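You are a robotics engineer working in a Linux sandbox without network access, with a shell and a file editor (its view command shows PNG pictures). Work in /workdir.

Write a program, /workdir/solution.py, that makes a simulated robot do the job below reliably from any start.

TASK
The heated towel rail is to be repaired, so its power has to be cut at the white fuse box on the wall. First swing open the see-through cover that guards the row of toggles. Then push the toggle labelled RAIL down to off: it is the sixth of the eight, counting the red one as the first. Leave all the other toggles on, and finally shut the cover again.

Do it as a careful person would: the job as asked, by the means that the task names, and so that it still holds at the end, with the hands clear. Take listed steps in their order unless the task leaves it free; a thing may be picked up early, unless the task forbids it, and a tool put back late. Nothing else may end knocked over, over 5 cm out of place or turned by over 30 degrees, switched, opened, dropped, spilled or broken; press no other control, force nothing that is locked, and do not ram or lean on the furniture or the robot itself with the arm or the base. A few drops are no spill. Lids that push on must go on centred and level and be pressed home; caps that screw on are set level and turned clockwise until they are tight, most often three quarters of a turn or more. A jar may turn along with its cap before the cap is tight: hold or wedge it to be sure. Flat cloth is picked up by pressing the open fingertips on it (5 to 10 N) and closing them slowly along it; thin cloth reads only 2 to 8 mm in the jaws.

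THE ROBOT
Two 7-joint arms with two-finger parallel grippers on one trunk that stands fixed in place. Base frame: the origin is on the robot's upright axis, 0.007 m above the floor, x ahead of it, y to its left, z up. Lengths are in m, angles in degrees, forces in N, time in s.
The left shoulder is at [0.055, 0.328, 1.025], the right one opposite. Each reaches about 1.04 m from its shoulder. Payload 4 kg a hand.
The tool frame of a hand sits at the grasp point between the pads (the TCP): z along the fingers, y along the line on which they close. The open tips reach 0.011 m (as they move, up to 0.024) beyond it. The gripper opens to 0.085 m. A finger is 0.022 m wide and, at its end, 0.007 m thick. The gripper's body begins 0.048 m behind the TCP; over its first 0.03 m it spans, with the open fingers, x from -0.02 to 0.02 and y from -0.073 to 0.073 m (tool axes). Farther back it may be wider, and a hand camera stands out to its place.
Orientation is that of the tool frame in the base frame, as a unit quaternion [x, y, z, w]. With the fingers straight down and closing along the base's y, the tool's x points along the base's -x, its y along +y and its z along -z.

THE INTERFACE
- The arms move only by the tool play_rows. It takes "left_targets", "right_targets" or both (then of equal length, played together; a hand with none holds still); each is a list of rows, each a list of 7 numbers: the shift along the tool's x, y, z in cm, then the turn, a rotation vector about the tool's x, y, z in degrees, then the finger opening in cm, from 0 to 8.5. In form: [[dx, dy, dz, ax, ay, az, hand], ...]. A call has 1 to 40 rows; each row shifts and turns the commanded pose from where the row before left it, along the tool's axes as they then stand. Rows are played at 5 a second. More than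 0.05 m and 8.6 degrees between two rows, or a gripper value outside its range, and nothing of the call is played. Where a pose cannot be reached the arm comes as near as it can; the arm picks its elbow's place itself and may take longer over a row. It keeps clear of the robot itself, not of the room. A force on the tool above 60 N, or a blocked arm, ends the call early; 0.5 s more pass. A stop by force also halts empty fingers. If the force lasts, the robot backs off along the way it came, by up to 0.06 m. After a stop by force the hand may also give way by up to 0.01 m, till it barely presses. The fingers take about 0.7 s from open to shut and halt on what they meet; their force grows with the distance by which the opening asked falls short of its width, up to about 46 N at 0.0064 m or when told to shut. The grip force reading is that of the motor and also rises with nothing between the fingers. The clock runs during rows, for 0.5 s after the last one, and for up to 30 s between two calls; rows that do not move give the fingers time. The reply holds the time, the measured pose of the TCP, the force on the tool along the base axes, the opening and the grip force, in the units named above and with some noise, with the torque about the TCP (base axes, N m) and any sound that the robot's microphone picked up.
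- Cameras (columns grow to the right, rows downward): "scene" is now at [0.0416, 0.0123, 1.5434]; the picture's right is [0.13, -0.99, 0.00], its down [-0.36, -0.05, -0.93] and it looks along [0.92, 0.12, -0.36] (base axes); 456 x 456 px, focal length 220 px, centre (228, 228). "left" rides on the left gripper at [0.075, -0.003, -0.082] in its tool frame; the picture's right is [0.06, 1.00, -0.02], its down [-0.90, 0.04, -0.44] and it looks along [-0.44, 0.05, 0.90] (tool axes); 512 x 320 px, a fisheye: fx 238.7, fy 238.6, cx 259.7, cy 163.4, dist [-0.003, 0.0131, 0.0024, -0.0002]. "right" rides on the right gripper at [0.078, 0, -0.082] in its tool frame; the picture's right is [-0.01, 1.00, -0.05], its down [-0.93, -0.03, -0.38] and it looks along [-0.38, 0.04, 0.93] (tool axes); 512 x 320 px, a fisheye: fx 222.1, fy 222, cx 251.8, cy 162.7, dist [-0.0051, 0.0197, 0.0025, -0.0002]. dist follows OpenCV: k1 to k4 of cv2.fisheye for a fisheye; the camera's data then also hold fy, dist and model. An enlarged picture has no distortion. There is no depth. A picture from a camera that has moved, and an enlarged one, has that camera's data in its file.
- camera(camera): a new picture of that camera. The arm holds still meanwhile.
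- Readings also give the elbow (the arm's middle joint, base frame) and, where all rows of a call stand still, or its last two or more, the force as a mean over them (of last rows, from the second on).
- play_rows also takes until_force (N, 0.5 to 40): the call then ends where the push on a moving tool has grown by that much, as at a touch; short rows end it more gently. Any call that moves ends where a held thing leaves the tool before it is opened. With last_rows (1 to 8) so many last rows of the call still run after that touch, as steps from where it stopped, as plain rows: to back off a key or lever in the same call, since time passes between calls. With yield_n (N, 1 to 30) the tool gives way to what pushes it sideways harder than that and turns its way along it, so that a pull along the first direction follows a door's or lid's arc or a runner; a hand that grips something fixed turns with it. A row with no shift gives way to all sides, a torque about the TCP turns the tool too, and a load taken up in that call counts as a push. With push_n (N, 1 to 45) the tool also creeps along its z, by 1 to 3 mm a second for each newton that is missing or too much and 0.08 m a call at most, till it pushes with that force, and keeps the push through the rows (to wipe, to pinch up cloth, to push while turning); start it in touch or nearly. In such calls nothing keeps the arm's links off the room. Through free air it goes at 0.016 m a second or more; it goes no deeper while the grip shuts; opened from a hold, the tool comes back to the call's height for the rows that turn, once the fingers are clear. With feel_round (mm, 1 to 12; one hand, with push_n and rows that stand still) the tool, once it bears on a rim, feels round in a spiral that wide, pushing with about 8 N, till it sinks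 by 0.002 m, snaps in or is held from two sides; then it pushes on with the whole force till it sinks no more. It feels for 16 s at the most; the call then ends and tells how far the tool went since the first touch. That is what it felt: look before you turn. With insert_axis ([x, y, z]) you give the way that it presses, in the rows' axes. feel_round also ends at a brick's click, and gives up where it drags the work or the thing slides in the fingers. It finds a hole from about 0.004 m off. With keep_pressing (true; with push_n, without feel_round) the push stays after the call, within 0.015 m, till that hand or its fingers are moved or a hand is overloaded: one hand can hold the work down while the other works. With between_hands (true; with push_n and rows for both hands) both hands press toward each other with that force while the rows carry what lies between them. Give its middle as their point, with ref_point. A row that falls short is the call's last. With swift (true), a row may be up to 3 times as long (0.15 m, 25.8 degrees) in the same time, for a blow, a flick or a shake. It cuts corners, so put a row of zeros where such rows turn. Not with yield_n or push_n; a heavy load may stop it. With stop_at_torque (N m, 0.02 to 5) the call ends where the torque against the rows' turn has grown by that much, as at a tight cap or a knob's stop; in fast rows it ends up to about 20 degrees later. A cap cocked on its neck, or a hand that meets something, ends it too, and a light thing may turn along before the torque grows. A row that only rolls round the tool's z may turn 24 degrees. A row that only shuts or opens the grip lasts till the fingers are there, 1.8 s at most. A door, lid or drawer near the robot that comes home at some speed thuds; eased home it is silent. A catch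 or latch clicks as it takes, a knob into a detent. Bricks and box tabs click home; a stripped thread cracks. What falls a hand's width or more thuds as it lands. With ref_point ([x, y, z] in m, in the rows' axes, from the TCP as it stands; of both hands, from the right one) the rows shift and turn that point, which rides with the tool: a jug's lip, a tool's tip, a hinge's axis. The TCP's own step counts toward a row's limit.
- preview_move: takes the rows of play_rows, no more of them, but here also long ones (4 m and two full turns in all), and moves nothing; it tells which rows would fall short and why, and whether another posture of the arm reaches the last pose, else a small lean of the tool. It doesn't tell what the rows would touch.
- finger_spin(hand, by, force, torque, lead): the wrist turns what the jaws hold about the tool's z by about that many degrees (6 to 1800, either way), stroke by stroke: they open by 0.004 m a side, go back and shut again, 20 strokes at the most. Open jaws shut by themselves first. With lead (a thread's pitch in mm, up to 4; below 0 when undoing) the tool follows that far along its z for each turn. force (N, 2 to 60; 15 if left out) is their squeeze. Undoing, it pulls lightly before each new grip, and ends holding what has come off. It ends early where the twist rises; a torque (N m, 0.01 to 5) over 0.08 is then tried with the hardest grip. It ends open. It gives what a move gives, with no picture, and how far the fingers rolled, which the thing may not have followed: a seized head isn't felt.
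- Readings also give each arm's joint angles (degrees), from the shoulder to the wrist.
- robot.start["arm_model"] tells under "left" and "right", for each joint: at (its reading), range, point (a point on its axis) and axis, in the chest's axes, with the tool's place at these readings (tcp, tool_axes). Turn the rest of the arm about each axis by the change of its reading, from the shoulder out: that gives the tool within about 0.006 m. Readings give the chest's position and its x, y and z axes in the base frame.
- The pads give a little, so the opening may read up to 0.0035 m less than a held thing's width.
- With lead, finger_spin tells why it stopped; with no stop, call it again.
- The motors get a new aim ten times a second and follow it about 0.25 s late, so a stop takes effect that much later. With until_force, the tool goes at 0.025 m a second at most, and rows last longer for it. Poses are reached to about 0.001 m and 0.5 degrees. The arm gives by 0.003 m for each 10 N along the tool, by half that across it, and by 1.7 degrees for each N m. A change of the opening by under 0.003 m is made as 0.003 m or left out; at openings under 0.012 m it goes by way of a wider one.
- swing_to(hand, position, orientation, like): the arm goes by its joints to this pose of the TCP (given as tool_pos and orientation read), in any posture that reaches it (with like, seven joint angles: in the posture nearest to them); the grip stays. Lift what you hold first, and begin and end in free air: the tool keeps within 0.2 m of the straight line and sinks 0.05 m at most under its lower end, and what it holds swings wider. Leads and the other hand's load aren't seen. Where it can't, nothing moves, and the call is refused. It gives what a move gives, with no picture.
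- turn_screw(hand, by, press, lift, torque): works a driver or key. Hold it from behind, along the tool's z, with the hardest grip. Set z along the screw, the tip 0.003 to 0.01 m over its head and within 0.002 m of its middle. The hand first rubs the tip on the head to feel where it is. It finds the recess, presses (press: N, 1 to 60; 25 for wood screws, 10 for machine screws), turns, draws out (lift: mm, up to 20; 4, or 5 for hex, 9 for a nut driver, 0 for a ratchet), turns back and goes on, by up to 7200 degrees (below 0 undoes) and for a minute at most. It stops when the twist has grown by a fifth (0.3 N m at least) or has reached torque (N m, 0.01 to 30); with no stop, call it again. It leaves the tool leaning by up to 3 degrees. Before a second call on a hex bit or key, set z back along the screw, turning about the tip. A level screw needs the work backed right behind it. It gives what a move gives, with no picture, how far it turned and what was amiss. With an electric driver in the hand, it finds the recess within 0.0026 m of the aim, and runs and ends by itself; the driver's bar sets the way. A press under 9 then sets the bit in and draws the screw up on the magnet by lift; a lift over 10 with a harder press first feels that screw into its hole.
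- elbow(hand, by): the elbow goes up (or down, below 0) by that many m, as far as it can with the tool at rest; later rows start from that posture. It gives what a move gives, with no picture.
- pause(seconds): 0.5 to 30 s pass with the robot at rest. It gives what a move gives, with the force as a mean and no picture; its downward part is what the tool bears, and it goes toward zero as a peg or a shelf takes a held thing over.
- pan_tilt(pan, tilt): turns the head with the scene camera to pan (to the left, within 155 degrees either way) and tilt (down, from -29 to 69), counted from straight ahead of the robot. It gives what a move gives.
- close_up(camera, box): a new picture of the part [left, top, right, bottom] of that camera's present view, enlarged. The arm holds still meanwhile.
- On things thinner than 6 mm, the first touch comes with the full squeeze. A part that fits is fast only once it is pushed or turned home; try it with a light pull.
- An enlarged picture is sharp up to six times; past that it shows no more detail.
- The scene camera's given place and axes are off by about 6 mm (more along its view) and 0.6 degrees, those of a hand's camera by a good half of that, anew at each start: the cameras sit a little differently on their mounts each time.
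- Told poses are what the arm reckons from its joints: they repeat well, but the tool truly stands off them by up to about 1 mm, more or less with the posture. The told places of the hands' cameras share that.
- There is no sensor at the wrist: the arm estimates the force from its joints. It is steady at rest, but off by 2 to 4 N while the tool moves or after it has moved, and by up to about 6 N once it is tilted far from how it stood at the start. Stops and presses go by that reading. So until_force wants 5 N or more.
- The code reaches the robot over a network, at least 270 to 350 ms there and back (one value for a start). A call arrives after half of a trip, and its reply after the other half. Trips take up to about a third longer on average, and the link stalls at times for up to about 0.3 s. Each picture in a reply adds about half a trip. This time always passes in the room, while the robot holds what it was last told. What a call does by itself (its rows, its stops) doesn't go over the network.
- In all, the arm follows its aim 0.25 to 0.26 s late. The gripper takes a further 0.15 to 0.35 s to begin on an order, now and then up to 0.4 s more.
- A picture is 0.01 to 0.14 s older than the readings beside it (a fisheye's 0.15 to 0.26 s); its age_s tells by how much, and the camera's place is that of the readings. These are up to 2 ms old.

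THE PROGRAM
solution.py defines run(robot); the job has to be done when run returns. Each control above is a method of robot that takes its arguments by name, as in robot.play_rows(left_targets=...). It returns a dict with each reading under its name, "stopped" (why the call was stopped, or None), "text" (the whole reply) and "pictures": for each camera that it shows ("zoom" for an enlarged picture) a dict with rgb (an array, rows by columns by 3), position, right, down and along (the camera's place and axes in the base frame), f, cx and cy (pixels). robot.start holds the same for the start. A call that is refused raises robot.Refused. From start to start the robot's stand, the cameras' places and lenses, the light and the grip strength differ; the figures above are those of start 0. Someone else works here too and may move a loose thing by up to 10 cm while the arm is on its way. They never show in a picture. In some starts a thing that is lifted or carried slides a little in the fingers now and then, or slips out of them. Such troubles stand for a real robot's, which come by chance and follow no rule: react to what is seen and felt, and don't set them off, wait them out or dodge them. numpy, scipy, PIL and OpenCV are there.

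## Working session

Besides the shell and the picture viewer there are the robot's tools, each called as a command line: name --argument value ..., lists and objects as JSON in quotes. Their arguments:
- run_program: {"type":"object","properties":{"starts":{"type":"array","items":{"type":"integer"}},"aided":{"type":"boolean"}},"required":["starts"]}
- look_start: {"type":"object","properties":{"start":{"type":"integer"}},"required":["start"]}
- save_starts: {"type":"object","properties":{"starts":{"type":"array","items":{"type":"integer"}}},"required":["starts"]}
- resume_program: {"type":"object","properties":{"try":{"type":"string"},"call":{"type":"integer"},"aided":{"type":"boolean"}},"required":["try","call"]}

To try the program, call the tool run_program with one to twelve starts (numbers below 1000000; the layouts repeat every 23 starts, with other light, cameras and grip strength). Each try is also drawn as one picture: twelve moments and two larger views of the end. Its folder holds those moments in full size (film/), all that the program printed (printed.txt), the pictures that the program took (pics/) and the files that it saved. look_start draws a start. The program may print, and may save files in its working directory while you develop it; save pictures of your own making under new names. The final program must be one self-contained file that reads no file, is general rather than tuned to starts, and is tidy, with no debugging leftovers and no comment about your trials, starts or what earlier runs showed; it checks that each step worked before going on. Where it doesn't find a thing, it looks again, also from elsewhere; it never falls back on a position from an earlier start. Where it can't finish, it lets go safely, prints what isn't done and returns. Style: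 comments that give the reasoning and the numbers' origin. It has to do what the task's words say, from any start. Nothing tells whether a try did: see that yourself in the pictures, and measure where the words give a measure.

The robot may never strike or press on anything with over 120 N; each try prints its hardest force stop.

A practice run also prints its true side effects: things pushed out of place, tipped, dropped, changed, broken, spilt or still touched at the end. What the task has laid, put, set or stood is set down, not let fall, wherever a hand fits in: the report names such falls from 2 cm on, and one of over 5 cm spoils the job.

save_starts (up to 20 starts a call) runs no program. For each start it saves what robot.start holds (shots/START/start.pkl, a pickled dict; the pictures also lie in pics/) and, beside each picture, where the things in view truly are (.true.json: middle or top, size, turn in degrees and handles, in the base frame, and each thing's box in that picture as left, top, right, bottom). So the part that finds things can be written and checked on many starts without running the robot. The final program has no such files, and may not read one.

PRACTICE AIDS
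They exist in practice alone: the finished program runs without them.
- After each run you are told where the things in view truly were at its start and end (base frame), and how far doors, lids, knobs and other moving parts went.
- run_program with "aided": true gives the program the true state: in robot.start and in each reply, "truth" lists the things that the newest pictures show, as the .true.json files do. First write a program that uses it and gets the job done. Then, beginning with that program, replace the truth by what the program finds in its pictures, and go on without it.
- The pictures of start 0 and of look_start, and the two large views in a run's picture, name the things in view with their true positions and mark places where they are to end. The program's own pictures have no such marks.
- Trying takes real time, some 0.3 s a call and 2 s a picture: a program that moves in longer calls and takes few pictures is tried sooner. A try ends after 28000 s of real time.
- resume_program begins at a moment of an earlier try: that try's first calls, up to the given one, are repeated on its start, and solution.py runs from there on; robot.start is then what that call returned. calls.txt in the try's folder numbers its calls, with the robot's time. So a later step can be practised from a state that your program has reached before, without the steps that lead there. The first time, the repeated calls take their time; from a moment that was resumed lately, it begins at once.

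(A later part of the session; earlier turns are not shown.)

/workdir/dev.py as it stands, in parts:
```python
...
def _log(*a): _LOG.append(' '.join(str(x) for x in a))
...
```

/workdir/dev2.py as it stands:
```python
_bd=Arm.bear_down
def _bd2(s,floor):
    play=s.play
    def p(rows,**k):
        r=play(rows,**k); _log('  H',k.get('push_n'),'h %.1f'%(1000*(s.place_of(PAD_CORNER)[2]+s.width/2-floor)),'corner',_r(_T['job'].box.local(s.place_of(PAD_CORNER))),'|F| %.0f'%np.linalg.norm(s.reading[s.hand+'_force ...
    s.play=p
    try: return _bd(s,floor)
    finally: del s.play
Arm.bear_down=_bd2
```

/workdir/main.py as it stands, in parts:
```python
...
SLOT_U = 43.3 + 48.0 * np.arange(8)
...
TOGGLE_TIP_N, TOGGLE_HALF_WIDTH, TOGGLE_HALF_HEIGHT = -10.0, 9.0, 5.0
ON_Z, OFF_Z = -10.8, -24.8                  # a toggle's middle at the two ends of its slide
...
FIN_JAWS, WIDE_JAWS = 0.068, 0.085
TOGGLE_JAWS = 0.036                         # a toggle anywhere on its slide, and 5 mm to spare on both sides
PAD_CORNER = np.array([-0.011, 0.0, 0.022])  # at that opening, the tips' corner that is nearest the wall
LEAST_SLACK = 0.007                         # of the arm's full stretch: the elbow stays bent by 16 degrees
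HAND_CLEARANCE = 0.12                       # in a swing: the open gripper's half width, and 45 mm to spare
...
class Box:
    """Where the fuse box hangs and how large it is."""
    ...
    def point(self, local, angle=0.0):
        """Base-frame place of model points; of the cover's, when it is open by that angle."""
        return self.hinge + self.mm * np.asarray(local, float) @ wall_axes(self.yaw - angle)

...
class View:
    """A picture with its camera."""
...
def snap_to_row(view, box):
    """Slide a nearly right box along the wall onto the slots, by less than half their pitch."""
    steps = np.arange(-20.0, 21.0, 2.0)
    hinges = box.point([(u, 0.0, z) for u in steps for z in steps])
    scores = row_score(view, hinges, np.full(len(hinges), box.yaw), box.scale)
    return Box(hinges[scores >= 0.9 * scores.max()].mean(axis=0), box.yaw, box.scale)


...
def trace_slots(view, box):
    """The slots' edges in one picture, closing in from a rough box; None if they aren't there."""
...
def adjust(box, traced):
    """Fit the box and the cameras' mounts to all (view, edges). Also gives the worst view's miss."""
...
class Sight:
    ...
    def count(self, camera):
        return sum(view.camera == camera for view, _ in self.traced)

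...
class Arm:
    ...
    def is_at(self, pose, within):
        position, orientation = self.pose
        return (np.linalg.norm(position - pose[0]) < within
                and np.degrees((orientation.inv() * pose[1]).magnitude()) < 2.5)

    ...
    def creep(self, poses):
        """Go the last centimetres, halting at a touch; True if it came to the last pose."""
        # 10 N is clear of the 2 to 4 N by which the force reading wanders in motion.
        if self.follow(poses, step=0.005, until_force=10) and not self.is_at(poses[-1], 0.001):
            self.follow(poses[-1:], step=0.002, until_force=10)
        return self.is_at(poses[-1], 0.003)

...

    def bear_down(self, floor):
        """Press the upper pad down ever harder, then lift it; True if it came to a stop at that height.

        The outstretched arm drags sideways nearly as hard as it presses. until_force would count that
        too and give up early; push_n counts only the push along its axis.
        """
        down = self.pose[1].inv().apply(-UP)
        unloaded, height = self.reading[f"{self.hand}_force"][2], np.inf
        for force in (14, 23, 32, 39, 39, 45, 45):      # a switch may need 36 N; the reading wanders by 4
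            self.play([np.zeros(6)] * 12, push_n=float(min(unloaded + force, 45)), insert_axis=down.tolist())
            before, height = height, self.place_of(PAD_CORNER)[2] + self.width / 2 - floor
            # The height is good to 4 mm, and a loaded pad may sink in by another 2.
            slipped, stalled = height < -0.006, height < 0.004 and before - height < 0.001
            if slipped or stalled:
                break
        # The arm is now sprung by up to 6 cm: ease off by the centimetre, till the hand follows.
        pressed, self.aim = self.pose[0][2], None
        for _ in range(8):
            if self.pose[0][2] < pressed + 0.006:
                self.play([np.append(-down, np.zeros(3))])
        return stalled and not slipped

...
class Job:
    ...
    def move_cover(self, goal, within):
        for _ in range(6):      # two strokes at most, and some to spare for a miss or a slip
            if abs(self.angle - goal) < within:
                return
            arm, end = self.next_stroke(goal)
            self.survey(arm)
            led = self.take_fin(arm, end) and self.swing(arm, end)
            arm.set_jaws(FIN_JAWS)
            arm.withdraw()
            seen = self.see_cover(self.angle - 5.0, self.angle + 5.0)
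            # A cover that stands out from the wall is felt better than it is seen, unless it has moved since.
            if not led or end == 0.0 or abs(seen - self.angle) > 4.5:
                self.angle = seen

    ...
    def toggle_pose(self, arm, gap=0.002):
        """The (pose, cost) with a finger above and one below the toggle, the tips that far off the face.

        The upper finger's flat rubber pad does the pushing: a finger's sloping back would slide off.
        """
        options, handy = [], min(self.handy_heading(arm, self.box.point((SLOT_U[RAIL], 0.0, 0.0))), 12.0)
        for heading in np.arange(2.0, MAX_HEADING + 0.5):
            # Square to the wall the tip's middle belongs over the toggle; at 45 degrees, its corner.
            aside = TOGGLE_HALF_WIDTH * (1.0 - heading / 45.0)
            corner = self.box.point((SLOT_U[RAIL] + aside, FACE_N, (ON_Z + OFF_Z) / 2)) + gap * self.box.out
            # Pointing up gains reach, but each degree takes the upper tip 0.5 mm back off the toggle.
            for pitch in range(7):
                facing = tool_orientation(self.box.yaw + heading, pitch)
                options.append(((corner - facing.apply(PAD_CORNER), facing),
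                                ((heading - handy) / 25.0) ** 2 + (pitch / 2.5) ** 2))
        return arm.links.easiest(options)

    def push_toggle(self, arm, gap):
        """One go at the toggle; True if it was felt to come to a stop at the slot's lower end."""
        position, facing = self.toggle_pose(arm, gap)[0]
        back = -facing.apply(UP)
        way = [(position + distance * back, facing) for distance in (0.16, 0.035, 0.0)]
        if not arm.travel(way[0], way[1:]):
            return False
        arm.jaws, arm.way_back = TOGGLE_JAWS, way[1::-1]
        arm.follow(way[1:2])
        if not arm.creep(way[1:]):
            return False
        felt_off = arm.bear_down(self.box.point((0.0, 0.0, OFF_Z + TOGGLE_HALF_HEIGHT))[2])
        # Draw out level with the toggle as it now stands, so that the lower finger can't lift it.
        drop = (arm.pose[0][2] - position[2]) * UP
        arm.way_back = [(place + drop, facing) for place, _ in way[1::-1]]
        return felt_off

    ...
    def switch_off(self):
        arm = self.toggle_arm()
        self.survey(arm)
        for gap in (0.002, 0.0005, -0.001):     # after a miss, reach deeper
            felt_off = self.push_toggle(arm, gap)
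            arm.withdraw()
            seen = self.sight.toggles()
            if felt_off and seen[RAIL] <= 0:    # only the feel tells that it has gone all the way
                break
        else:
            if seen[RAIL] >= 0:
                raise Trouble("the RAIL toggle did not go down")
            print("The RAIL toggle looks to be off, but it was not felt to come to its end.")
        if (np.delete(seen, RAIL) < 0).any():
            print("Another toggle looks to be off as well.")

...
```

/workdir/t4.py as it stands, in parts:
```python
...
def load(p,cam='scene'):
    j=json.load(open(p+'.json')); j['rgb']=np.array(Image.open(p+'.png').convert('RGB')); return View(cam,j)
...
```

```bash
cd /workdir && cp main.py solution.py && for d in runs/049*; do echo $d; grep -E '^  H|^PUSH|^TOGGLE|^MEASURE|^COVER|^SWING|^TAKE|^SPANS' $d/log.txt | sed -e 's/corner//; s/stopped in row//; s/,//g; s/mount \[[^]]*\]//' | awk '/H None/{last=$0; next} {if(last)print last; last=""; print}' | cut -c1-110; done
```

```text
runs/049_start3014
MEASURE scene True 0.3s n 91 scale 0.900  err fin [26.1 41.8 12.3] hinge [50.3 43.9 12.3]
COVER scene 0.5s -0.3 true 0.0 score 0.75 next 0.51
MEASURE left True 0.9s n 96 scale 0.959  err fin [2.1 -1.9 1.9] hinge [1.5 -2.0 1.9]
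MEASURE left True 0.2s n 96 scale 0.957  err fin [-0.0 0.9 -1.9] hinge [0.0 1.3 -1.9]
MEASURE left True 0.2s n 70 scale 0.955  err fin [-0.5 1.6 -1.5] hinge [0.5 2.3 -1.5]
MEASURE left True 0.2s n 96 scale 0.959  err fin [0.4 -2.3 -2.7] hinge [-0.2 -2.3 -2.7]
SPANS 8.6s {'left': [0.0 95.0] 'right': [0.0 61.0]}
TAKE left True
SWING left 95.0 True felt 94.8 true 95.5
COVER scene 0.2s 95.7 true 94.9 score 0.64 next 0.57
  H 11.5 h 18.4  [291.4 -19.0 -20.0] |F| 19 0.0128 
  H 20.5 h 5.4  [291.4 -19.5 -34.2] |F| 30 -0.0 
  H 29.5 h 5.4  [291.5 -19.8 -34.7] |F| 42 -0.0 
  H 36.5 h 5.3  [291.2 -20.1 -35.2] |F| 51 -0.0 
  H 36.5 h 5.3  [291.2 -20.0 -35.2] |F| 50 -0.0 
  H 42.5 h 5.7  [291.3 -19.6 -32.9] |F| 6 -0.0  12 (left hand): the arm was blocked (hand on 
  H 42.5 h 6.5  [290.3 -19.0 -32.4] |F| 4 -0.0  12 (left hand): the arm was blocked (hand on 
  H None h 12.1  [290.2 -18.8 -26.1] |F| 6 -0.0 
PUSH left 0.002 False heading 10 pitch 5.4
TOGGLE 0.82 0.61 1.09 1.09 1.06 -1.09 1.04 1.08
  H 13.1 h 5.5  [290.6 -20.3 -34.1] |F| 22 -0.0 
  H 22.1 h 5.4  [290.6 -20.7 -34.7] |F| 33 -0.0 
  H 31.1 h 5.3  [290.4 -20.7 -35.1] |F| 45 -0.0 
  H 38.1 h 5.4  [290.5 -20.8 -35.5] |F| 54 -0.0 
  H 38.1 h 5.4  [290.4 -20.8 -35.4] |F| 55 -0.0 
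  H 44.1 h 8.0  [289.6 -19.9 -38.0] |F| 5 -0.0  4 (left hand): the force on the tool passed i
  H 44.1 h 6.3  [290.7 -19.0 -32.4] |F| 3 -0.0  12 (left hand): the arm was blocked (hand on 
  H None h 23.9  [290.5 -18.6 -13.9] |F| 6 -0.0 
PUSH left 0.0005 False heading 10 pitch 5.2
TOGGLE 0.81 0.62 1.08 1.09 1.06 -1.09 1.05 1.07
  H 8.5 h 5.3  [290.2 -21.0 -33.9] |F| 13 -0.0 
  H 17.5 h 5.3  [289.9 -21.0 -34.2] |F| 24 -0.0 
  H 26.5 h 5.7  [290.4 -21.3 -34.5] |F| 36 -0.0 
  H 33.5 h 5.6  [290.2 -21.2 -35.1] |F| 47 -0.0 
  H 33.5 h 5.7  [290.2 -21.2 -35.0] |F| 46 -0.0 
  H 39.5 h 5.9  [290.1 -21.4 -35.4] |F| 54 -0.0 
  H 39.5 h 5.9  [290.2 -21.3 -35.3] |F| 54 -0.0 
  H None h 20.9  [289.2 -21.1 -17.0] |F| 5 -0.0 
PUSH left -0.001 False heading 10 pitch -0.3
TOGGLE 0.80 0.62 1.08 1.09 1.06 -1.08 1.04 1.07
COVER left 0.2s 93.9 true 94.9 score 0.48 next 0.44
TAKE left True
SWING left 0.0 True felt 1.0 true -0.0
COVER scene 0.1s -0.3 true 0.0 score 0.76 next 0.47
runs/049_start3024
MEASURE scene True 0.3s n 96 scale 0.900  err fin [28.3 116.6 14.7] hinge [90.6 120.2 14.7]
COVER scene 0.5s -0.9 true 0.0 score 0.66 next 0.46
MEASURE left True 0.8s n 96 scale 1.067  err fin [2.0 -3.7 -3.0] hinge [0.7 -4.3 -3.0]
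MEASURE left True 0.2s n 96 scale 1.063  err fin [2.6 -1.6 -2.8] hinge [2.7 -2.5 -2.8]
MEASURE left True 0.2s n 66 scale 1.056  err fin [-1.1 1.8 -1.0] hinge [1.8 1.2 -1.0]
MEASURE left True 0.2s n 93 scale 1.056  err fin [-1.3 0.6 -1.2] hinge [1.6 0.6 -1.2]
MEASURE right True 0.2s n 96 scale 1.054  err fin [-1.7 0.2 -1.2] hinge [1.9 0.4 -1.2]
MEASURE right True 0.2s n 96 scale 1.054  err fin [-1.7 -0.1 -1.0] hinge [1.9 0.2 -1.0]
MEASURE right True 0.3s n 72 scale 1.053  err fin [-1.8 -0.2 -0.9] hinge [2.0 0.2 -0.9]
MEASURE right True 0.3s n 96 scale 1.054  err fin [-1.8 -0.0 -0.9] hinge [1.9 0.4 -0.9]
SPANS 15.9s {'left': [22.0 95.0] 'right': [0.0 69.0]}
TAKE right True
SWING right 40.0 True felt 39.8 true 40.5
COVER scene 0.3s 40.3 true 40.3 score 0.56 next 0.40
COVER scene 0.5s 24.8 true 40.3 score 0.34 next 0.25
COVER scene 0.8s 40.3 true 40.3 score 0.56 next 0.41
COVER scene 0.7s 50.8 true 40.3 score 0.42 next 0.38
COVER scene 0.6s 100.7 true 40.3 score 0.34 next 0.27
TAKE left True
SWING left 95.0 True felt 94.8 true 95.1
COVER scene 0.2s 96.3 true 95.2 score 0.54 next 0.43
COVER scene 0.5s 24.8 true 95.2 score 0.34 next 0.26
COVER scene 0.7s 38.9 true 95.2 score 0.40 next 0.39
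COVER scene 0.7s 73.8 true 95.2 score 0.39 next 0.39
COVER scene 0.6s 96.3 true 95.2 score 0.56 next 0.45
  H 13.8 h 14.5  [287.5 -16.3 -23.5] |F| 14 0.0145 
  H 22.8 h 11.7  [288.0 -15.9 -26.4] |F| 25 0.0119 
  H 31.8 h -0.4  [288.4 -14.9 -37.9] |F| 37 -0.0 
  H 38.8 h 0.6  [288.9 -14.7 -36.4] |F| 3 -0.0  12 (right hand): the arm was blocked (hand on
  H None h 7.2  [289.5 -14.2 -29.8] |F| 3 -0.0 
PUSH right 0.002 True heading 33 pitch 4.2
TOGGLE 0.66 0.58 0.99 0.88 0.76 -0.78 0.52 0.35
COVER left 0.2s 94.9 true 95.2 score 0.64 next 0.40
TAKE left True
SWING left 40.0 True felt 40.4 true 40.4
COVER scene 0.3s 40.3 true 40.4 score 0.55 next 0.42
COVER scene 0.5s 24.8 true 40.4 score 0.34 next 0.26
COVER scene 0.8s 40.4 true 40.4 score 0.55 next 0.41
COVER scene 0.7s 50.7 true 40.4 score 0.43 next 0.39
COVER scene 0.6s 100.7 true 40.4 score 0.34 next 0.26
COVER right 0.1s 40.4 true 40.4 score 0.81 next 0.42
TAKE right True
SWING right 0.0 True felt -0.1 true 0.0
COVER scene 0.1s -0.9 true -0.0 score 0.68 next 0.47
TAKE right True
SWING right 0.0 True felt -1.0 true -0.0
COVER scene 0.1s -0.9 true -0.0 score 0.65 next 0.46
TAKE right True
SWING right 0.0 True felt -1.3 true -0.0
COVER scene 0.1s -0.9 true 0.0 score 0.68 next 0.48
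TAKE right True
SWING right 0.0 True felt -1.0 true -0.0
COVER scene 0.1s -0.9 true -0.0 score 0.68 next 0.48
TAKE right True
SWING right 0.0 True felt -0.9 true -0.0
COVER scene 0.1s -0.9 true -0.0 score 0.65 next 0.44
```

```bash
cd /workdir && for d in runs/046* runs/049*; do echo -n "$d "; grep '^MEASURE' $d/log.txt | tail -1 | sed 's/.*scale/scale/' | tr '\n' ' '; grep -E '^  H [0-9]' $d/log.txt | head -1 | awk '{print "off", $4-1000*$11}'; done; grep -n -B6 -m1 '^  H' runs/049_start3014/log.txt | cut -c1-170; grep '^MEASURE' runs/049_start3014/log.txt; ls runs/049_start3014/pics | head -40
```

```text
runs/046_start1001 scale 1.054 mount [-0.74, -0.21, 3.11, 0.4, 0.1, -0.08] err fin [-0.4, 1.2, 2.0] hinge [2.9, 1.3, 2.0] off 0.2
runs/046_start1005 scale 1.064 mount [1.22, -1.38, -0.21, -0.16, -0.22, 0.03] err fin [-1.0, -0.3, -0.6] hinge [2.0, 0.2, -0.6] off -0.1
runs/046_start1007 scale 0.947 mount [-1.61, -0.15, -1.67, 0.12, 0.44, -0.13] err fin [2.2, -0.8, 0.4] hinge [1.4, -1.8, 0.4] off -1.9
runs/046_start2008 scale 1.028 mount [2.99, -0.74, -3.84, 0.01, -0.22, 0.55] err fin [-2.5, -0.7, 0.1] hinge [-1.4, 2.1, 0.1] off -0.6
runs/046_start2058 scale 1.055 mount [0.9, 4.14, -4.19, -0.21, 0.1, -0.41] err fin [-0.8, 0.7, 0.3] hinge [2.2, 0.9, 0.3] off -1.3
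runs/046_start28 scale 0.928 mount [-0.33, -1.32, -2.99, -0.24, -0.25, 0.02] err fin [-1.3, -1.0, -0.4] hinge [2.2, -1.0, -0.4] off 0
runs/046_start33 scale 0.972 mount [3.36, -1.89, 0.94, -0.11, -0.54, -0.02] err fin [-0.2, -1.3, -0.8] hinge [0.4, -1.1, -0.8] off -0.5
runs/046_start35 scale 1.057 mount [-1.64, -1.71, -3.94, -0.08, -0.08, 0.02] err fin [-2.1, -0.4, -0.3] hinge [0.1, -0.0, -0.3] off -0.4
runs/046_start45 scale 1.041 mount [-0.23, 4.62, -3.56, -0.01, -0.29, -0.21] err fin [-2.2, 4.6, -3.0] hinge [1.4, 4.8, -3.0] off 2.1
runs/046_start46 scale 0.968 mount [0.2, 1.0, -2.27, 0.33, 0.23, -0.07] err fin [-1.9, -0.3, 2.1] hinge [-2.4, 1.7, 2.1] off 0.3
runs/049_start3014 scale 0.959 mount [-4.14, -2.46, -0.38, 0.07, -0.19, 0.37] err fin [0.4, -2.3, -2.7] hinge [-0.2, -2.3, -2.7] off 5.6
runs/049_start3024 scale 1.054 mount [1.59, 2.48, -6.31, -0.28, -0.18, 0.16] err fin [-1.8, -0.0, -0.9] hinge [1.9, 0.4, -0.9] off 0
75-   l 4  t 129.8 [308.1, 170.7, -18.1] F [5.0, -2.0, -2.0] w 0.068 q [18, 20, 3, 83, -120, 25, 32] el [516, 767, 57] 94.9 0.0134
76-TRAVEL ok left 0.0 1.6s
77-   l 7  t 132.2 [288.2, 41.7, -18.0] F [2.0, -0.0, -2.0] w 0.036 q [21, 37, 0, 55, -97, 16, 7] el [472, 660, -5] 94.9 0.0134
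78-   l 8 10 t 135.4 [283.3, 7.1, -17.3] F [5.0, -3.0, -2.0] w 0.036 q [23, 43, 5, 44, -85, 17, -8] el [470, 622, -34] 94.9 0.013
79-   l 1 10 t 136.5 [283.3, 5.3, -18.2] F [4.0, -3.0, -2.0] w 0.036 q [24, 43, 6, 43, -83, 18, -10] el [471, 621, -35] 94.9 0.013
80-   l 12  t 139.7 [283.6, 5.4, -20.3] F [-0.0, -15.0, 11.0] w 0.0372 q [22, 43, 2, 45, -88, 16, -4] el [467, 624, -34] 94.9 0.0128
81:  H 11.5 h 18.4 corner [291.4, -19.0, -20.0] |F| 19 0.0128 
MEASURE scene True 0.3s n 91 scale 0.900 mount [-0.0, 0.0, -0.01, 0.25, 0.02, -0.08] err fin [26.1, 41.8, 12.3] hinge [50.3, 43.9, 12.3]
MEASURE left True 0.9s n 96 scale 0.959 mount [-0.3, -0.05, -0.76, 0.08, -0.1, 0.41] err fin [2.1, -1.9, 1.9] hinge [1.5, -2.0, 1.9]
MEASURE left True 0.2s n 96 scale 0.957 mount [-3.3, -1.44, -3.31, 0.11, -0.2, 0.39] err fin [-0.0, 0.9, -1.9] hinge [0.0, 1.3, -1.9]
MEASURE left True 0.2s n 70 scale 0.955 mount [-3.37, -1.01, -3.29, 0.17, -0.15, 0.38] err fin [-0.5, 1.6, -1.5] hinge [0.5, 2.3, -1.5]
MEASURE left True 0.2s n 96 scale 0.959 mount [-4.14, -2.46, -0.38, 0.07, -0.19, 0.37] err fin [0.4, -2.3, -2.7] hinge [-0.2, -2.3, -2.7]
000_left.json
000_left.png
000_right.json
000_right.png
000_scene.json
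000_scene.png
001_scene.json
001_scene.png
002_zoom.json
002_zoom.png
003_scene.json
003_scene.png
004_zoom.json
004_zoom.png
005_scene.json
005_scene.png
006_zoom.json
006_zoom.png
020_left.json
020_left.png
021_zoom.json
021_zoom.png
026_left.json
026_left.png
027_zoom.json
027_zoom.png
032_left.json
032_left.png
033_zoom.json
033_zoom.png
041_left.json
041_left.png
042_zoom.json
042_zoom.png
081_scene.json
081_scene.png
082_zoom.json
082_zoom.png
113_scene.json
113_scene.png
```

```bash
cd /workdir && for f in runs/*/log.txt; do grep '^COVER scene' $f | tail -1; done | awk '$6==0||$6=="-0.0"||$6=="0.0"{print $4}' | sort -n | tr '\n' ' '; echo; cat > off.py <<'E'
import re,glob,pickle,numpy as np,sys
from multiprocessing import Pool
import main as M
def one(d):
    L=open(d+'/log.txt').read().split('\n')
    try: D=[x for x in pickle.load(open(d+'/data.pkl','rb')) if x[0]=='measure' and x[2]]
    except Exception: return
    if not D: return
    box=M.Box(*D[-1][3]); off=None
    for l in L:
        m=re.match(r'  H [\d.]+ h (\S+) .*\|F\| \d+ (\S+)',l)
        if m: off=float(m[1])-1000*float(m[2]); break
    if off is None:
        for l in L:
            m=re.match(r' +[lr] \d+ 18 t \S+ \[(.*?)\] F .* w (\S+) q .*\] \S+ (\S+) stopped',l)
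            if m and abs(float(m[2])-0.026)<0.002 and m[3]!='None':
                off=(float(m[1].split(',')[2])+19.8)*box.scale+500*float(m[2])-1000*float(m[3]); break
    if off is None: return
    tr=[]
    for x in D:
        v=M.View(*x[1]); e=M.trace_slots(v,M.snap_to_row(v,box))
        if e is not None:
            v.shade=v.colour=v.grey=None; tr.append((v,e))
    return d,box,off,tr
if __name__=='__main__':
    ds=[f[:-8] for f in sorted(glob.glob('runs/*/log.txt')) if f[5:8]>='015' and f[5:8]!='038']
    R=[r for r in Pool(4).map(one,ds) if r]
    pickle.dump(R,open('off.pkl','wb')); print(len(R),[(r[0][5:],round(r[2],1)) for r in R])
E
time python3 off.py
```

```text
-0.9 -0.6 -0.6 -0.6 -0.5 -0.4 -0.4 -0.4 -0.4 -0.4 -0.4 -0.3 -0.3 -0.3 -0.3 -0.3 -0.3 -0.3 -0.3 -0.3 -0.3 -0.3 -0.3 -0.3 -0.3 -0.3 -0.3 -0.3 -0.3 -0.3 -0.3 -0.3 -0.3 -0.3 -0.3 -0.3 -0.2 -0.2 -0.2 -0.2 -0.1 -0.1 -0.1 -0.1 -0.1 0.1 39.1 88.8 
39 [('015_start17', -0.9), ('015_start18', -0.7), ('015_start21', -0.4), ('015_start4', -2.6), ('016_start13', -1.5), ('016_start17', -0.2), ('016_start18', -0.8), ('016_start8', -0.1), ('018_start18', -1.2), ('018_start6', -1.0), ('023_start13', -1.2), ('023_start41', -0.7), ('023_start63', -0.9), ('023_start67', -1.1), ('024_start13', -1.1), ('024_start63', 0.4), ('024_start67', -0.6), ('024_start80', 0.0), ('027_start1001', -0.5), ('027_start1011', -0.9), ('032_start1005', -0.1), ('032_start1006', 0.3), ('034_start1005', -0.3), ('034_start1007', -0.4), ('034_start1010', -0.9), ('036_start2008', -0.5), ('036_start2058', -1.9), ('046_start1001', 0.2), ('046_start1005', -0.1), ('046_start1007', -1.9), ('046_start2008', -0.6), ('046_start2058', -1.3), ('046_start28', 0.0), ('046_start33', -0.5), ('046_start35', -0.4), ('046_start45', 2.1), ('046_start46', 0.3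), ('049_start3014', 5.6), ('049_start3024', 0.0)]
real	0m12.877s
user	0m23.268s
sys	0m1.153s
```

```bash
cd /workdir && grep -B2 '^MEASURE left' runs/049_start3014/log.txt | grep ' q ' | cut -c1-140; echo; grep -B2 '^MEASURE left' runs/046_start45/log.txt | grep ' q ' | cut -c1-140;  grep -B2 -m1 '^  H' runs/046_start45/log.txt | head -1| cut -c1-140; cat > off2.py <<'E'
import pickle,numpy as np, main as M
R=pickle.load(open('off.pkl','rb'))
for ps in [(0.4,0.05),(0.7,0.05),(1.0,0.1),(1.0,0.2),(1.5,0.15),(2,0.2)]:
    M.POSTURE_SIGMA=np.repeat(ps,3); o=[]
    for d,box,off,tr in R:
        b,m,miss=M.adjust(box,tr); P=(M.SLOT_U[5],-15,-20)
        o.append(off-1000*(b.point(P)-box.point(P))[2])
    o=np.array(o); print(ps,'mean %.2f sd %.2f min %.1f max %.1f'%(o.mean(),o.std(),o.min(),o.max()),'3014: %.1f 45: %.1f'%(o[-2],o[-4]),'sd others %.2f'%np.delete(o,-2).std())
E
python3 off2.py
```

```text
   l 4  t 21.9 [202.0, 223.5, 19.0] F [2.0, -2.0, -2.0] w 0.0852 q [-142, -20, -126, 71, -88, 50, -16] el [563, 739, 41] 0.0 0.0134
   l 3  t 29.9 [160.0, 208.7, 33.2] F [3.0, -2.0, -3.0] w 0.0852 q [-161, -43, -109, 46, -122, 76, 13] el [458, 620, -44] 0.0 0.0134
   l 4  t 37.4 [236.0, 209.1, -11.4] F [1.0, -2.0, -2.0] w 0.0852 q [-131, -32, -104, 73, -103, 52, -51] el [616, 655, 10] 0.0 0.0134
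   l 4  t 48.5 [291.7, 209.1, 61.6] F [4.0, -2.0, -1.0] w 0.0852 q [-116, -23, -116, 65, -37, 23, -33] el [659, 732, 45] 0.0 0.0134

   l 3  t 20.2 [176.7, 277.1, 67.2] F [-2.0, 1.0, -5.0] w 0.0851 q [-68, 19, -98, 50, 1, 52, -71] el [347, 852, -95] 16.8 0.0146
   l 3  t 26.5 [162.4, 253.7, 52.5] F [-0.0, -2.0, -4.0] w 0.0851 q [-43, 40, -96, 40, 14, 47, -24] el [271, 746, -138] 16.8 0.0146
   l 4  t 33.6 [210.3, 254.4, 12.2] F [-1.0, 1.0, -4.0] w 0.0851 q [-52, 16, -72, 59, -7, 37, -102] el [417, 774, -60] 16.8 0.0146
   l 4  t 41.0 [325.2, 256.2, 93.5] F [-2.0, -0.0, -5.0] w 0.0851 q [-26, 3, -62, 55, 40, 45, -80] el [508, 758, -47] 16.8 0.0146
   l 1 10 t 115.7 [283.0, 3.9, -17.3] F [-2.0, -0.0, -4.0] w 0.0363 q [14, 31, -8, 40, -31, 21, -56] el [425, 567, -109] 94.1 0.0146
(0.4, 0.05) mean -0.41 sd 1.24 min -2.6 max 5.6 3014: 5.6 45: 2.1 sd others 0.78
(0.7, 0.05) mean -0.42 sd 1.24 min -2.6 max 5.5 3014: 5.5 45: 2.0 sd others 0.80
(1.0, 0.1) mean -0.40 sd 1.23 min -2.6 max 5.3 3014: 5.3 45: 2.1 sd others 0.82
(1.0, 0.2) mean -0.35 sd 1.21 min -2.5 max 5.1 3014: 5.1 45: 2.1 sd others 0.84
(1.5, 0.15) mean -0.37 sd 1.22 min -2.6 max 4.8 3014: 4.8 45: 2.2 sd others 0.89
(2, 0.2) mean -0.33 sd 1.25 min -2.6 max 4.3 3014: 4.3 45: 2.3 sd others 1.00
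```

```bash
cd /workdir && python3 - <<'E'
s=open('main.py').read()
def rep(a,b):
    global s
    assert s.count(a)==1,a
    s=s.replace(a,b)
rep('''TOGGLE_JAWS = 0.036                         # a toggle anywhere on its slide, and 5 mm to spare on both sides
PAD_CORNER = np.array([-0.011, 0.0, 0.022])  # at that opening, the tips' corner that is nearest the wall
''','''# This wide and at this height (box axes) the jaws pass 11 mm over a toggle that is on, and 5 under one that is off.
TOGGLE_JAWS, TOGGLE_JAWS_Z = 0.04, ON_Z - 4.0
PAD_CORNER = np.array([-0.011, 0.0, 0.0215])    # at that opening, the tips' corner that is nearest the wall
''')
rep("FACE_N, (ON_Z + OFF_Z) / 2)) + gap","FACE_N, TOGGLE_JAWS_Z)) + gap")
rep('''    def bear_down(self, floor):
        """Press the upper pad down ever harder, then lift it; True if it came to a stop at that height.
''','''    def bear_down(self, past):
        """Press the upper pad down ever harder, then lift it; True if it came to a stop soon past that height.
''')
rep('''self.width / 2 - floor
            # The height is good to 4 mm, and a loaded pad may sink in by another 2.
            slipped, stalled = height < -0.006, height < 0.004 and before - height < 0.001
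''','''self.width / 2 - past
            # In one such call it sinks 38 mm or more through free air, and under 1 mm on something firm.
            slipped, stalled = height < -0.025, height < 0.0 and before - height < 0.001
''')
rep('''        if not arm.creep(way[1:]):
            return False
        felt_off = arm.bear_down(self.box.point((0.0, 0.0, OFF_Z + TOGGLE_HALF_HEIGHT))[2])
''','''        # A touch in the last 8 mm is the breaker's face; the toggle's tip would be met sooner.
        if not (arm.creep(way[1:]) or arm.is_at(way[-1], 0.008)):
            return False
        felt_off = arm.bear_down(self.box.point((0.0, 0.0, (ON_Z + OFF_Z) / 2 + TOGGLE_HALF_HEIGHT))[2])
''')
rep("for gap in (0.002, 0.0005, -0.001):     #","for gap in (0.002, -0.001, -0.003):     #")
rep('''            if abs(self.angle - goal) < within:
''','''            if abs(max(self.angle, 0.0) - goal) < within:       # less than shut is an error of sight
''')
open('main.py','w').write(s)
E
awk 'length>116' main.py; cat main.py dev.py dev2.py > solution.py
# second copy of the dev run injects faults: first go misses the toggle (too shallow), so the retries get exercised
cat >> solution.py <<'E'
_tp=Job.switch_off
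def _so(s):
    k=int(round(abs(s.box.hinge[2])*1e5))
    c=_T['c0']['pivot'][2]
    shift={True:(0,-5,0),False:(0,0,0)}[abs(c-1.334)<0.003]
    if abs(c-1.375)<0.003: shift=(0,8,0)
    _log('PUSH shift',shift)
    b=s.box; s.sight.box=Box(b.point(shift),b.yaw,b.scale)
    t=s.sight.toggles
    def tg():
        x=s.sight.box; s.sight.box=b
        try: return t()
        finally: s.sight.box=x
    s.sight.toggles=tg
    try: _tp(s)
    finally: s.sight.box=b
Job.switch_off=_so
E
grep -o '"pivot": [^]]*]' -r shots/28/pics/*.true.json shots/28/*.json 2>/dev/null | head -3; python3 - <<'E'
import glob,json
for s in (5,0):
    for f in glob.glob('/workdir/shots/%d/**/*scene*.true.json'%s,recursive=True):
        t=json.load(open(f)); t=t if isinstance(t,list) else next(v for v in t.values() if isinstance(v,list))
        print([x.get('pivot') for x in t if 'cover' in x['name']])
E
```

```text
[[0.994, 0.098, 1.209]]
[[1.033, 0.205, 1.245]]
```

```bash
cd /workdir && sed -i 's/abs(c-1.334)/abs(c-1.209)/; s/abs(c-1.375)/abs(c-1.245)/' solution.py && python3 -c "import solution"
```

```text
(no output)
```

run_program --starts '[3014,3024,28,46,2058,2008]' --aided true

```text
start 3014: the program ran to its end; ended at 218 s after 113 calls; force stops 0; side effects: none; picture: runs/050_start3014/film.png
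truly, at the start (base frame, m): fuse box cover middle [0.915, -0.041, 1.368], turned to 0.0 degrees (shut 0.0, open 110.0); key safe door middle [0.617, -0.318, 1.272], turned to 0.0 degrees (shut 0.0, open 110.0); key safe right wheel middle [0.568, -0.361, 1.395], turned to 0.0 degrees (shut 0.0, open 324.0); key safe middle wheel middle [0.616, -0.314, 1.395], turned to 0.0 degrees (shut 0.0, open 324.0); key safe left wheel middle [0.664, -0.268, 1.395], turned to 0.0 degrees (shut 0.0, open 324.0)
truly, at the end (base frame, m): fuse box cover middle [0.915, -0.041, 1.368], turned to -0.0 degrees (shut 0.0, open 110.0); towel rail breaker middle [0.878, -0.094, 1.345], slid to -0.0 (shut 0.0, open 0.013); key safe door middle [0.617, -0.318, 1.272], turned to 0.0 degrees (shut 0.0, open 110.0); key safe right wheel middle [0.568, -0.361, 1.395], turned to 0.0 degrees (shut 0.0, open 324.0); key safe middle wheel middle [0.616, -0.314, 1.395], turned to 0.0 degrees (shut 0.0, open 324.0); key safe left wheel middle [0.664, -0.268, 1.395], turned to 0.0 degrees (shut 0.0, open 324.0)
truly, parts that move: fuse box cover turns from 0 (shut) to 110 (open) degrees: 0 at the start, 0 to 94.9 on the way, -0 at the end; key safe door turns from 0 (shut) to 110 (open) degrees: 0 at the start, 0 to 0 on the way, 0 at the end; key safe right wheel turns from 0 (shut) to 324 (open) degrees: 0 at the start, 0 to 0 on the way, 0 at the end; key safe middle wheel turns from 0 (shut) to 324 (open) degrees: 0 at the start, 0 to 0 on the way, 0 at the end; key safe left wheel turns from 0 (shut) to 324 (open) degrees: 0 at the start, 0 to 0 on the way, 0 at the end; towel rail breaker slides from 0 (shut) to 13 (open) mm: 13.4 at the start, -0 to 13.4 on the way, -0 at the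 end; store sockets breaker slides from 0 (shut) to 13 (open) mm: 13.4 at the start, 13.4 to 13.4 on the way, 13.4 at the end; laundry breaker slides from 0 (shut) to 13 (open) mm: 13.4 at the start, 13.4 to 13.4 on the way, 13.4 at the end
Done: RAIL is off and the cover is shut.

start 3024: the program ran to its end; ended at 358 s after 206 calls; force stops 0; side effects: none; picture: runs/050_start3024/film.png
truly, at the start (base frame, m): fuse box cover middle [0.936, -0.205, 1.522], turned to 0.0 degrees (shut 0.0, open 110.0); shoe dryer timer middle [0.59, -0.383, 0.829], turned to 0.0 degrees (shut 0.0, open 180.0); wind-up torch switch middle [0.676, -0.451, 0.87], slid to 0.0 (shut 0.0, open 0.015)
truly, at the end (base frame, m): fuse box cover middle [0.936, -0.205, 1.522], turned to 0.0 degrees (shut 0.0, open 110.0); towel rail breaker middle [0.903, -0.269, 1.495], slid to -0.0 (shut 0.0, open 0.015); shoe dryer timer middle [0.59, -0.383, 0.829], turned to 0.0 degrees (shut 0.0, open 180.0); wind-up torch switch middle [0.676, -0.451, 0.87], slid to 0.0 (shut 0.0, open 0.015)
truly, parts that move: fuse box cover turns from 0 (shut) to 110 (open) degrees: 0 at the start, 0 to 95.2 on the way, 0 at the end; shoe dryer timer turns from 0 (shut) to 180 (open) degrees: 0 at the start, 0 to 0 on the way, 0 at the end; wind-up torch switch slides from 0 (shut) to 15 (open) mm: 0 at the start, 0 to 0 on the way, 0 at the end; towel rail breaker slides from 0 (shut) to 15 (open) mm: 14.8 at the start, -0 to 14.8 on the way, -0 at the end; bench sockets breaker slides from 0 (shut) to 15 (open) mm: 14.8 at the start, 14.8 to 14.8 on the way, 14.8 at the end; laundry breaker slides from 0 (shut) to 15 (open) mm: 14.8 at the start, 14.8 to 14.8 on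 the way, 14.8 at the end; lights breaker slides from 0 (shut) to 15 (open) mm: 14.8 at the start, 14.8 to 14.8 on the way, 14.8 at the end; store sockets breaker slides from 0 (shut) to 15 (open) mm: 14.8 at the start, 14.8 to 14.8 on the way, 14.8 at the end
Done: RAIL is off and the cover is shut.

start 28: the program ran to its end; ended at 214 s after 114 calls; force stops 0; side effects: none; picture: runs/050_start28/film.png
truly, at the start (base frame, m): fuse box cover middle [0.825, -0.012, 1.334], turned to 11.8 degrees (shut 0.0, open 110.0); key safe door middle [0.562, -0.317, 1.24], turned to 0.0 degrees (shut 0.0, open 110.0); key safe right wheel middle [0.513, -0.358, 1.36], turned to 0.0 degrees (shut 0.0, open 324.0); key safe middle wheel middle [0.56, -0.313, 1.36], turned to 0.0 degrees (shut 0.0, open 324.0); key safe left wheel middle [0.607, -0.268, 1.36], turned to 0.0 degrees (shut 0.0, open 324.0)
truly, at the end (base frame, m): fuse box cover middle [0.851, -0.045, 1.334], turned to -0.0 degrees (shut 0.0, open 110.0); towel rail breaker middle [0.814, -0.097, 1.311], slid to -0.0 (shut 0.0, open 0.013); key safe door middle [0.562, -0.317, 1.24], turned to 0.0 degrees (shut 0.0, open 110.0); key safe right wheel middle [0.513, -0.358, 1.36], turned to 0.0 degrees (shut 0.0, open 324.0); key safe middle wheel middle [0.56, -0.313, 1.36], turned to 0.0 degrees (shut 0.0, open 324.0); key safe left wheel middle [0.607, -0.268, 1.36], turned to 0.0 degrees (shut 0.0, open 324.0)
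truly, parts that move: fuse box cover turns from 0 (shut) to 110 (open) degrees: 11.8 at the start, -0 to 93.8 on the way, -0 at the end; key safe door turns from 0 (shut) to 110 (open) degrees: 0 at the start, 0 to 0 on the way, 0 at the end; key safe right wheel turns from 0 (shut) to 324 (open) degrees: 0 at the start, 0 to 0 on the way, 0 at the end; key safe middle wheel turns from 0 (shut) to 324 (open) degrees: 0 at the start, 0 to 0 on the way, 0 at the end; key safe left wheel turns from 0 (shut) to 324 (open) degrees: 0 at the start, 0 to 0 on the way, 0 at the end; towel rail breaker slides from 0 (shut) to 13 (open) mm: 13 at the start, -0 to 13 on the way, -0 at the end; laundry breaker slides from 0 (shut) to 13 (open) mm: 13 at the start, 13 to 13 on the way, 13 at the end; bench sockets breaker slides from 0 (shut) to 13 (open) mm: 13 at the start, 13 to 13 on the way, 13 at the end
Done: RAIL is off and the cover is shut.

start 46: the program ran to its end; ended at 271 s after 148 calls; force stops 0; side effects: none; picture: runs/050_start46/film.png
truly, at the start (base frame, m): fuse box cover middle [0.865, 0.08, 1.375], turned to 14.5 degrees (shut 0.0, open 110.0); key safe door middle [0.636, -0.271, 1.278], turned to 0.0 degrees (shut 0.0, open 110.0); key safe right wheel middle [0.59, -0.319, 1.402], turned to 0.0 degrees (shut 0.0, open 324.0); key safe middle wheel middle [0.633, -0.267, 1.402], turned to 0.0 degrees (shut 0.0, open 324.0); key safe left wheel middle [0.676, -0.215, 1.402], turned to 0.0 degrees (shut 0.0, open 324.0)
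truly, at the end (base frame, m): fuse box cover middle [0.902, 0.042, 1.375], turned to -0.0 degrees (shut 0.0, open 110.0); towel rail breaker middle [0.87, -0.016, 1.351], slid to -0.0 (shut 0.0, open 0.013); key safe door middle [0.636, -0.271, 1.278], turned to 0.0 degrees (shut 0.0, open 110.0); key safe right wheel middle [0.59, -0.319, 1.402], turned to 0.0 degrees (shut 0.0, open 324.0); key safe middle wheel middle [0.633, -0.267, 1.402], turned to 0.0 degrees (shut 0.0, open 324.0); key safe left wheel middle [0.676, -0.215, 1.402], turned to 0.0 degrees (shut 0.0, open 324.0)
truly, parts that move: fuse box cover turns from 0 (shut) to 110 (open) degrees: 14.5 at the start, -0 to 95 on the way, -0 at the end; key safe door turns from 0 (shut) to 110 (open) degrees: 0 at the start, 0 to 0 on the way, 0 at the end; key safe right wheel turns from 0 (shut) to 324 (open) degrees: 0 at the start, 0 to 0 on the way, 0 at the end; key safe middle wheel turns from 0 (shut) to 324 (open) degrees: 0 at the start, 0 to 0 on the way, 0 at the end; key safe left wheel turns from 0 (shut) to 324 (open) degrees: 0 at the start, 0 to 0 on the way, 0 at the end; towel rail breaker slides from 0 (shut) to 13 (open) mm: 13.5 at the start, -0 to 13.5 on the way, -0 at the end; laundry breaker slides from 0 (shut) to 13 (open) mm: 13.5 at the start, 13.5 to 13.5 on the way, 13.5 at the end; bench sockets breaker slides from 0 (shut) to 13 (open) mm: 13.5 at the start, 13.5 to 13.5 on the way, 13.5 at the end
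Done: RAIL is off and the cover is shut.

start 2058: the program ran to its end; ended at 366 s after 196 calls; force stops 0; side effects: none; picture: runs/050_start2058/film.png
truly, at the start (base frame, m): fuse box cover middle [0.936, -0.205, 1.522], turned to 0.0 degrees (shut 0.0, open 110.0); shoe dryer timer middle [0.59, -0.383, 0.829], turned to 0.0 degrees (shut 0.0, open 180.0); wind-up torch switch middle [0.676, -0.451, 0.87], slid to 0.0 (shut 0.0, open 0.015)
truly, at the end (base frame, m): fuse box cover middle [0.936, -0.205, 1.522], turned to -0.0 degrees (shut 0.0, open 110.0); towel rail breaker middle [0.903, -0.269, 1.495], slid to -0.0 (shut 0.0, open 0.015); shoe dryer timer middle [0.59, -0.383, 0.829], turned to 0.0 degrees (shut 0.0, open 180.0); wind-up torch switch middle [0.676, -0.451, 0.87], slid to 0.0 (shut 0.0, open 0.015)
truly, parts that move: fuse box cover turns from 0 (shut) to 110 (open) degrees: 0 at the start, 0 to 95.2 on the way, -0 at the end; shoe dryer timer turns from 0 (shut) to 180 (open) degrees: 0 at the start, 0 to 0 on the way, 0 at the end; wind-up torch switch slides from 0 (shut) to 15 (open) mm: 0 at the start, 0 to 0 on the way, 0 at the end; towel rail breaker slides from 0 (shut) to 15 (open) mm: 14.8 at the start, -0 to 14.8 on the way, -0 at the end; bench sockets breaker slides from 0 (shut) to 15 (open) mm: 14.8 at the start, 14.8 to 14.8 on the way, 14.8 at the end; laundry breaker slides from 0 (shut) to 15 (open) mm: 14.8 at the start, 14.8 to 14.8 on the way, 14.8 at the end; store sockets breaker slides from 0 (shut) to 15 (open) mm: 14.8 at the start, 14.8 to 14.8 on the way, 14.8 at the end; boiler breaker slides from 0 (shut) to 15 (open) mm: 14.8 at the start, 14.8 to 14.8 on the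 way, 14.8 at the end
Done: RAIL is off and the cover is shut.

start 2008: the program ran to its end; ended at 327 s after 177 calls; force stops 0; side effects: none; picture: runs/050_start2008/film.png
truly, at the start (base frame, m): fuse box cover middle [0.894, -0.092, 1.464], turned to 14.5 degrees (shut 0.0, open 110.0); key safe door middle [0.605, -0.434, 1.36], turned to 0.0 degrees (shut 0.0, open 110.0); shoe dryer timer middle [0.571, -0.261, 0.791], turned to 0.0 degrees (shut 0.0, open 180.0); key safe right wheel middle [0.551, -0.479, 1.492], turned to 0.0 degrees (shut 0.0, open 324.0); key safe middle wheel middle [0.603, -0.429, 1.492], turned to 0.0 degrees (shut 0.0, open 324.0); wind-up torch middle [0.677, -0.372, 0.803], turned -137.0 degrees; torch crank middle [0.709, -0.406, 0.841], turned to 0.0 degrees (shut 0.0, open 360.0)
truly, at the end (base frame, m): fuse box cover middle [0.928, -0.138, 1.464], turned to -0.0 degrees (shut 0.0, open 110.0); towel rail breaker middle [0.887, -0.194, 1.438], slid to -0.0 (shut 0.0, open 0.014); key safe door middle [0.605, -0.434, 1.36], turned to 0.0 degrees (shut 0.0, open 110.0); shoe dryer timer middle [0.571, -0.261, 0.791], turned to 0.0 degrees (shut 0.0, open 180.0); wind-up torch switch middle [0.644, -0.338, 0.831], slid to 0.0 (shut 0.0, open 0.014); wind-up torch middle [0.677, -0.372, 0.803], turned -137.0 degrees; torch crank middle [0.709, -0.406, 0.841], turned to 0.0 degrees (shut 0.0, open 360.0)
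truly, parts that move: fuse box cover turns from 0 (shut) to 110 (open) degrees: 14.5 at the start, 0 to 94.7 on the way, -0 at the end; key safe door turns from 0 (shut) to 110 (open) degrees: 0 at the start, 0 to 0 on the way, 0 at the end; shoe dryer timer turns from 0 (shut) to 180 (open) degrees: 0 at the start, 0 to 0 on the way, 0 at the end; key safe right wheel turns from 0 (shut) to 324 (open) degrees: 0 at the start, 0 to 0 on the way, 0 at the end; key safe middle wheel turns from 0 (shut) to 324 (open) degrees: 0 at the start, 0 to 0 on the way, 0 at the end; torch crank turns from 0 (shut) to 360 (open) degrees: 0 at the start, 0 to 0 on the way, 0 at the end; towel rail breaker slides from 0 (shut) to 14 (open) mm: 14.4 at the start, -0 to 14.4 on the way, -0 at the end; laundry breaker slides from 0 (shut) to 14 (open) mm: 14.4 at the start, 14.4 to 14.4 on the way, 14.4 at the end
Done: RAIL is off and the cover is shut.
```

```bash
cd /workdir && cp main.py solution.py && for d in runs/050*; do echo $d; grep -E '^  H|^PUSH|^TOGGLE|^SWING' $d/log.txt | sed -e 's/corner//; s/stopped in row//; s/,//g; s/mount \[[^]]*\]//' | awk '/H None/{last=$0; next} {if(last)print last; last=""; print}' | cut -c1-100; done
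```

```text
runs/050_start2008
SWING left 95.0 True felt 94.7 true 94.7
PUSH shift (0 0 0)
  H 8.8 h 6.6  [286.6 -19.4 -26.8] |F| 11 0.0143 
  H 17.8 h 6.3  [286.3 -19.5 -27.5] |F| 22 0.0142 
  H 26.8 h 6.1  [286.0 -19.6 -28.2] |F| 35 0.0141 
  H 33.8 h -2.0  [285.8 -19.9 -36.4] |F| 38 0.0058 
  H 33.8 h -7.9  [285.8 -19.6 -42.1] |F| 41 -0.0 
  H 39.8 h -8.0  [285.6 -19.8 -42.4] |F| 49 -0.0 
  H None h 3.3  [285.3 -18.7 -29.3] |F| 6 -0.0 
PUSH right 0.002 True heading 35 pitch 0.1
TOGGLE 0.70 0.60 1.06 1.02 1.01 -1.03 1.05 0.95
SWING left 23.0 True felt 23.0 true 22.5
SWING right 0.0 True felt 0.3 true 0.0
runs/050_start2058
SWING right 40.0 True felt 40.1 true 40.8
SWING left 95.0 True felt 94.5 true 95.2
PUSH shift (0 0 0)
  H 15.3 h 5.8  [285.9 -17.9 -26.8] |F| 20 0.0146 
  H 24.3 h 5.8  [285.6 -18.1 -27.2] |F| 33 0.0145 
  H 33.3 h 5.6  [285.7 -18.5 -27.8] |F| 45 0.0144 
  H 40.3 h -9.0  [285.6 -18.7 -41.6] |F| 50 -0.0 
  H 40.3 h -8.9  [285.6 -18.7 -41.7] |F| 55 -0.0 
  H None h -2.9  [285.5 -17.9 -34.5] |F| 2 -0.0 
PUSH right 0.002 True heading 32 pitch 0.9
TOGGLE 0.75 0.57 1.09 0.98 0.88 -1.09 0.48 0.19
SWING left 40.0 True felt 40.1 true 40.1
SWING right 0.0 True felt -0.1 true 0.0
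runs/050_start28
SWING left 95.0 True felt 93.7 true 93.7
PUSH shift (0 -5 0)
  H 13.5 h 6.9  [290.3 -17.8 -27.3] |F| 15 0.0128 
  H 22.5 h 6.6  [290.6 -18.1 -27.8] |F| 26 0.0127 
  H 31.5 h 1.5  [290.4 -18.2 -33.6] |F| 35 0.0073 
  H 38.5 h -5.4  [290.5 -18.3 -41.5] |F| 44 -0.0 
  H 38.5 h -5.4  [290.5 -18.3 -41.5] |F| 44 -0.0 
  H None h 1.8  [292.1 -17.9 -32.2] |F| 2 -0.0 
PUSH left 0.002 True heading 2 pitch 0.0
TOGGLE 0.71 0.69 1.08 1.12 1.12 -1.11 1.10 1.09
SWING left 0.0 True felt -0.0 true -0.0
runs/050_start3014
SWING left 95.0 True felt 94.0 true 94.8
PUSH shift (0 0 0)
  H 12.2 h 10.6  [291.3 -18.5 -23.5] |F| 19 0.0119 
  H 21.2 h -1.6  [291.4 -19.0 -36.6] |F| 34 -0.0 
  H 30.2 h -1.4  [291.4 -19.1 -36.8] |F| 43 -0.0 
  H None h 4.9  [291.2 -18.7 -28.5] |F| 6 -0.0 
PUSH left 0.002 True heading 10 pitch -0.3
TOGGLE 0.81 0.62 1.09 1.09 1.07 -1.08 1.05 1.08
SWING left 0.0 True felt 1.2 true -0.0
runs/050_start3024
SWING right 40.0 True felt 40.3 true 41.0
SWING left 95.0 True felt 94.7 true 95.2
PUSH shift (0 0 0)
  H 12.1 h 7.0  [286.4 -16.8 -25.2] |F| 16 0.0145 
  H 21.1 h 6.6  [287.5 -15.7 -26.1] |F| 24 0.0139 
  H 30.1 h -7.3  [288.0 -15.5 -39.5] |F| 35 -0.0 
  H 37.1 h -7.6  [288.3 -14.6 -39.9] |F| 44 -0.0 
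  H None h 4.2  [285.6 -18.3 -27.5] |F| 2 -0.0 
PUSH right 0.002 True heading 32 pitch 1.1
TOGGLE 0.67 0.60 1.01 0.87 0.74 -0.77 0.49 0.33
SWING left 40.0 True felt 40.0 true 40.1
SWING right 0.0 True felt -0.4 true 0.0
runs/050_start46
SWING left 95.0 True felt 94.8 true 94.9
PUSH shift (0 8 0)
  H 14.2 h -37.8  [291.2 -18.1 -72.6] |F| 4 0.0134 
  H None h -27.2  [291.1 -18.3 -61.7] |F| 4 0.0134 
PUSH left 0.002 False heading 2 pitch 0.1
TOGGLE 0.74 0.60 1.10 1.08 1.12 1.09 1.09 1.07
  H 14.2 h 7.3  [292.7 -21.0 -26.4] |F| 16 0.0133 
  H 23.2 h 6.8  [293.1 -20.4 -27.1] |F| 26 0.0132 
  H 32.2 h 6.2  [293.3 -20.3 -27.7] |F| 36 0.0131 
  H 39.2 h -5.6  [292.7 -20.6 -39.2] |F| 4 -0.0  12 (left hand): the arm was blocked (hand on 
  H 39.2 h -74.9  [292.1 -24.9 -111.0] |F| 5 -0.0 
  H None h -65.1  [292.4 -23.7 -100.9] |F| 5 -0.0 
PUSH left -0.001 False heading 3 pitch 3.5
TOGGLE 0.74 0.60 1.10 1.07 1.09 -1.09 1.12 1.08
  H 15.4 h -5.9  [292.3 -23.9 -40.1] |F| 17 -0.0 
  H 24.4 h -6.0  [292.5 -23.6 -40.3] |F| 28 -0.0 
  H None h 5.1  [291.5 -24.7 -28.2] |F| 4 -0.0 
PUSH left -0.003 True heading 2 pitch -0.5
TOGGLE 0.74 0.60 1.11 1.10 1.10 -1.11 1.11 1.11
SWING left 0.0 True felt 0.9 true -0.0
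```

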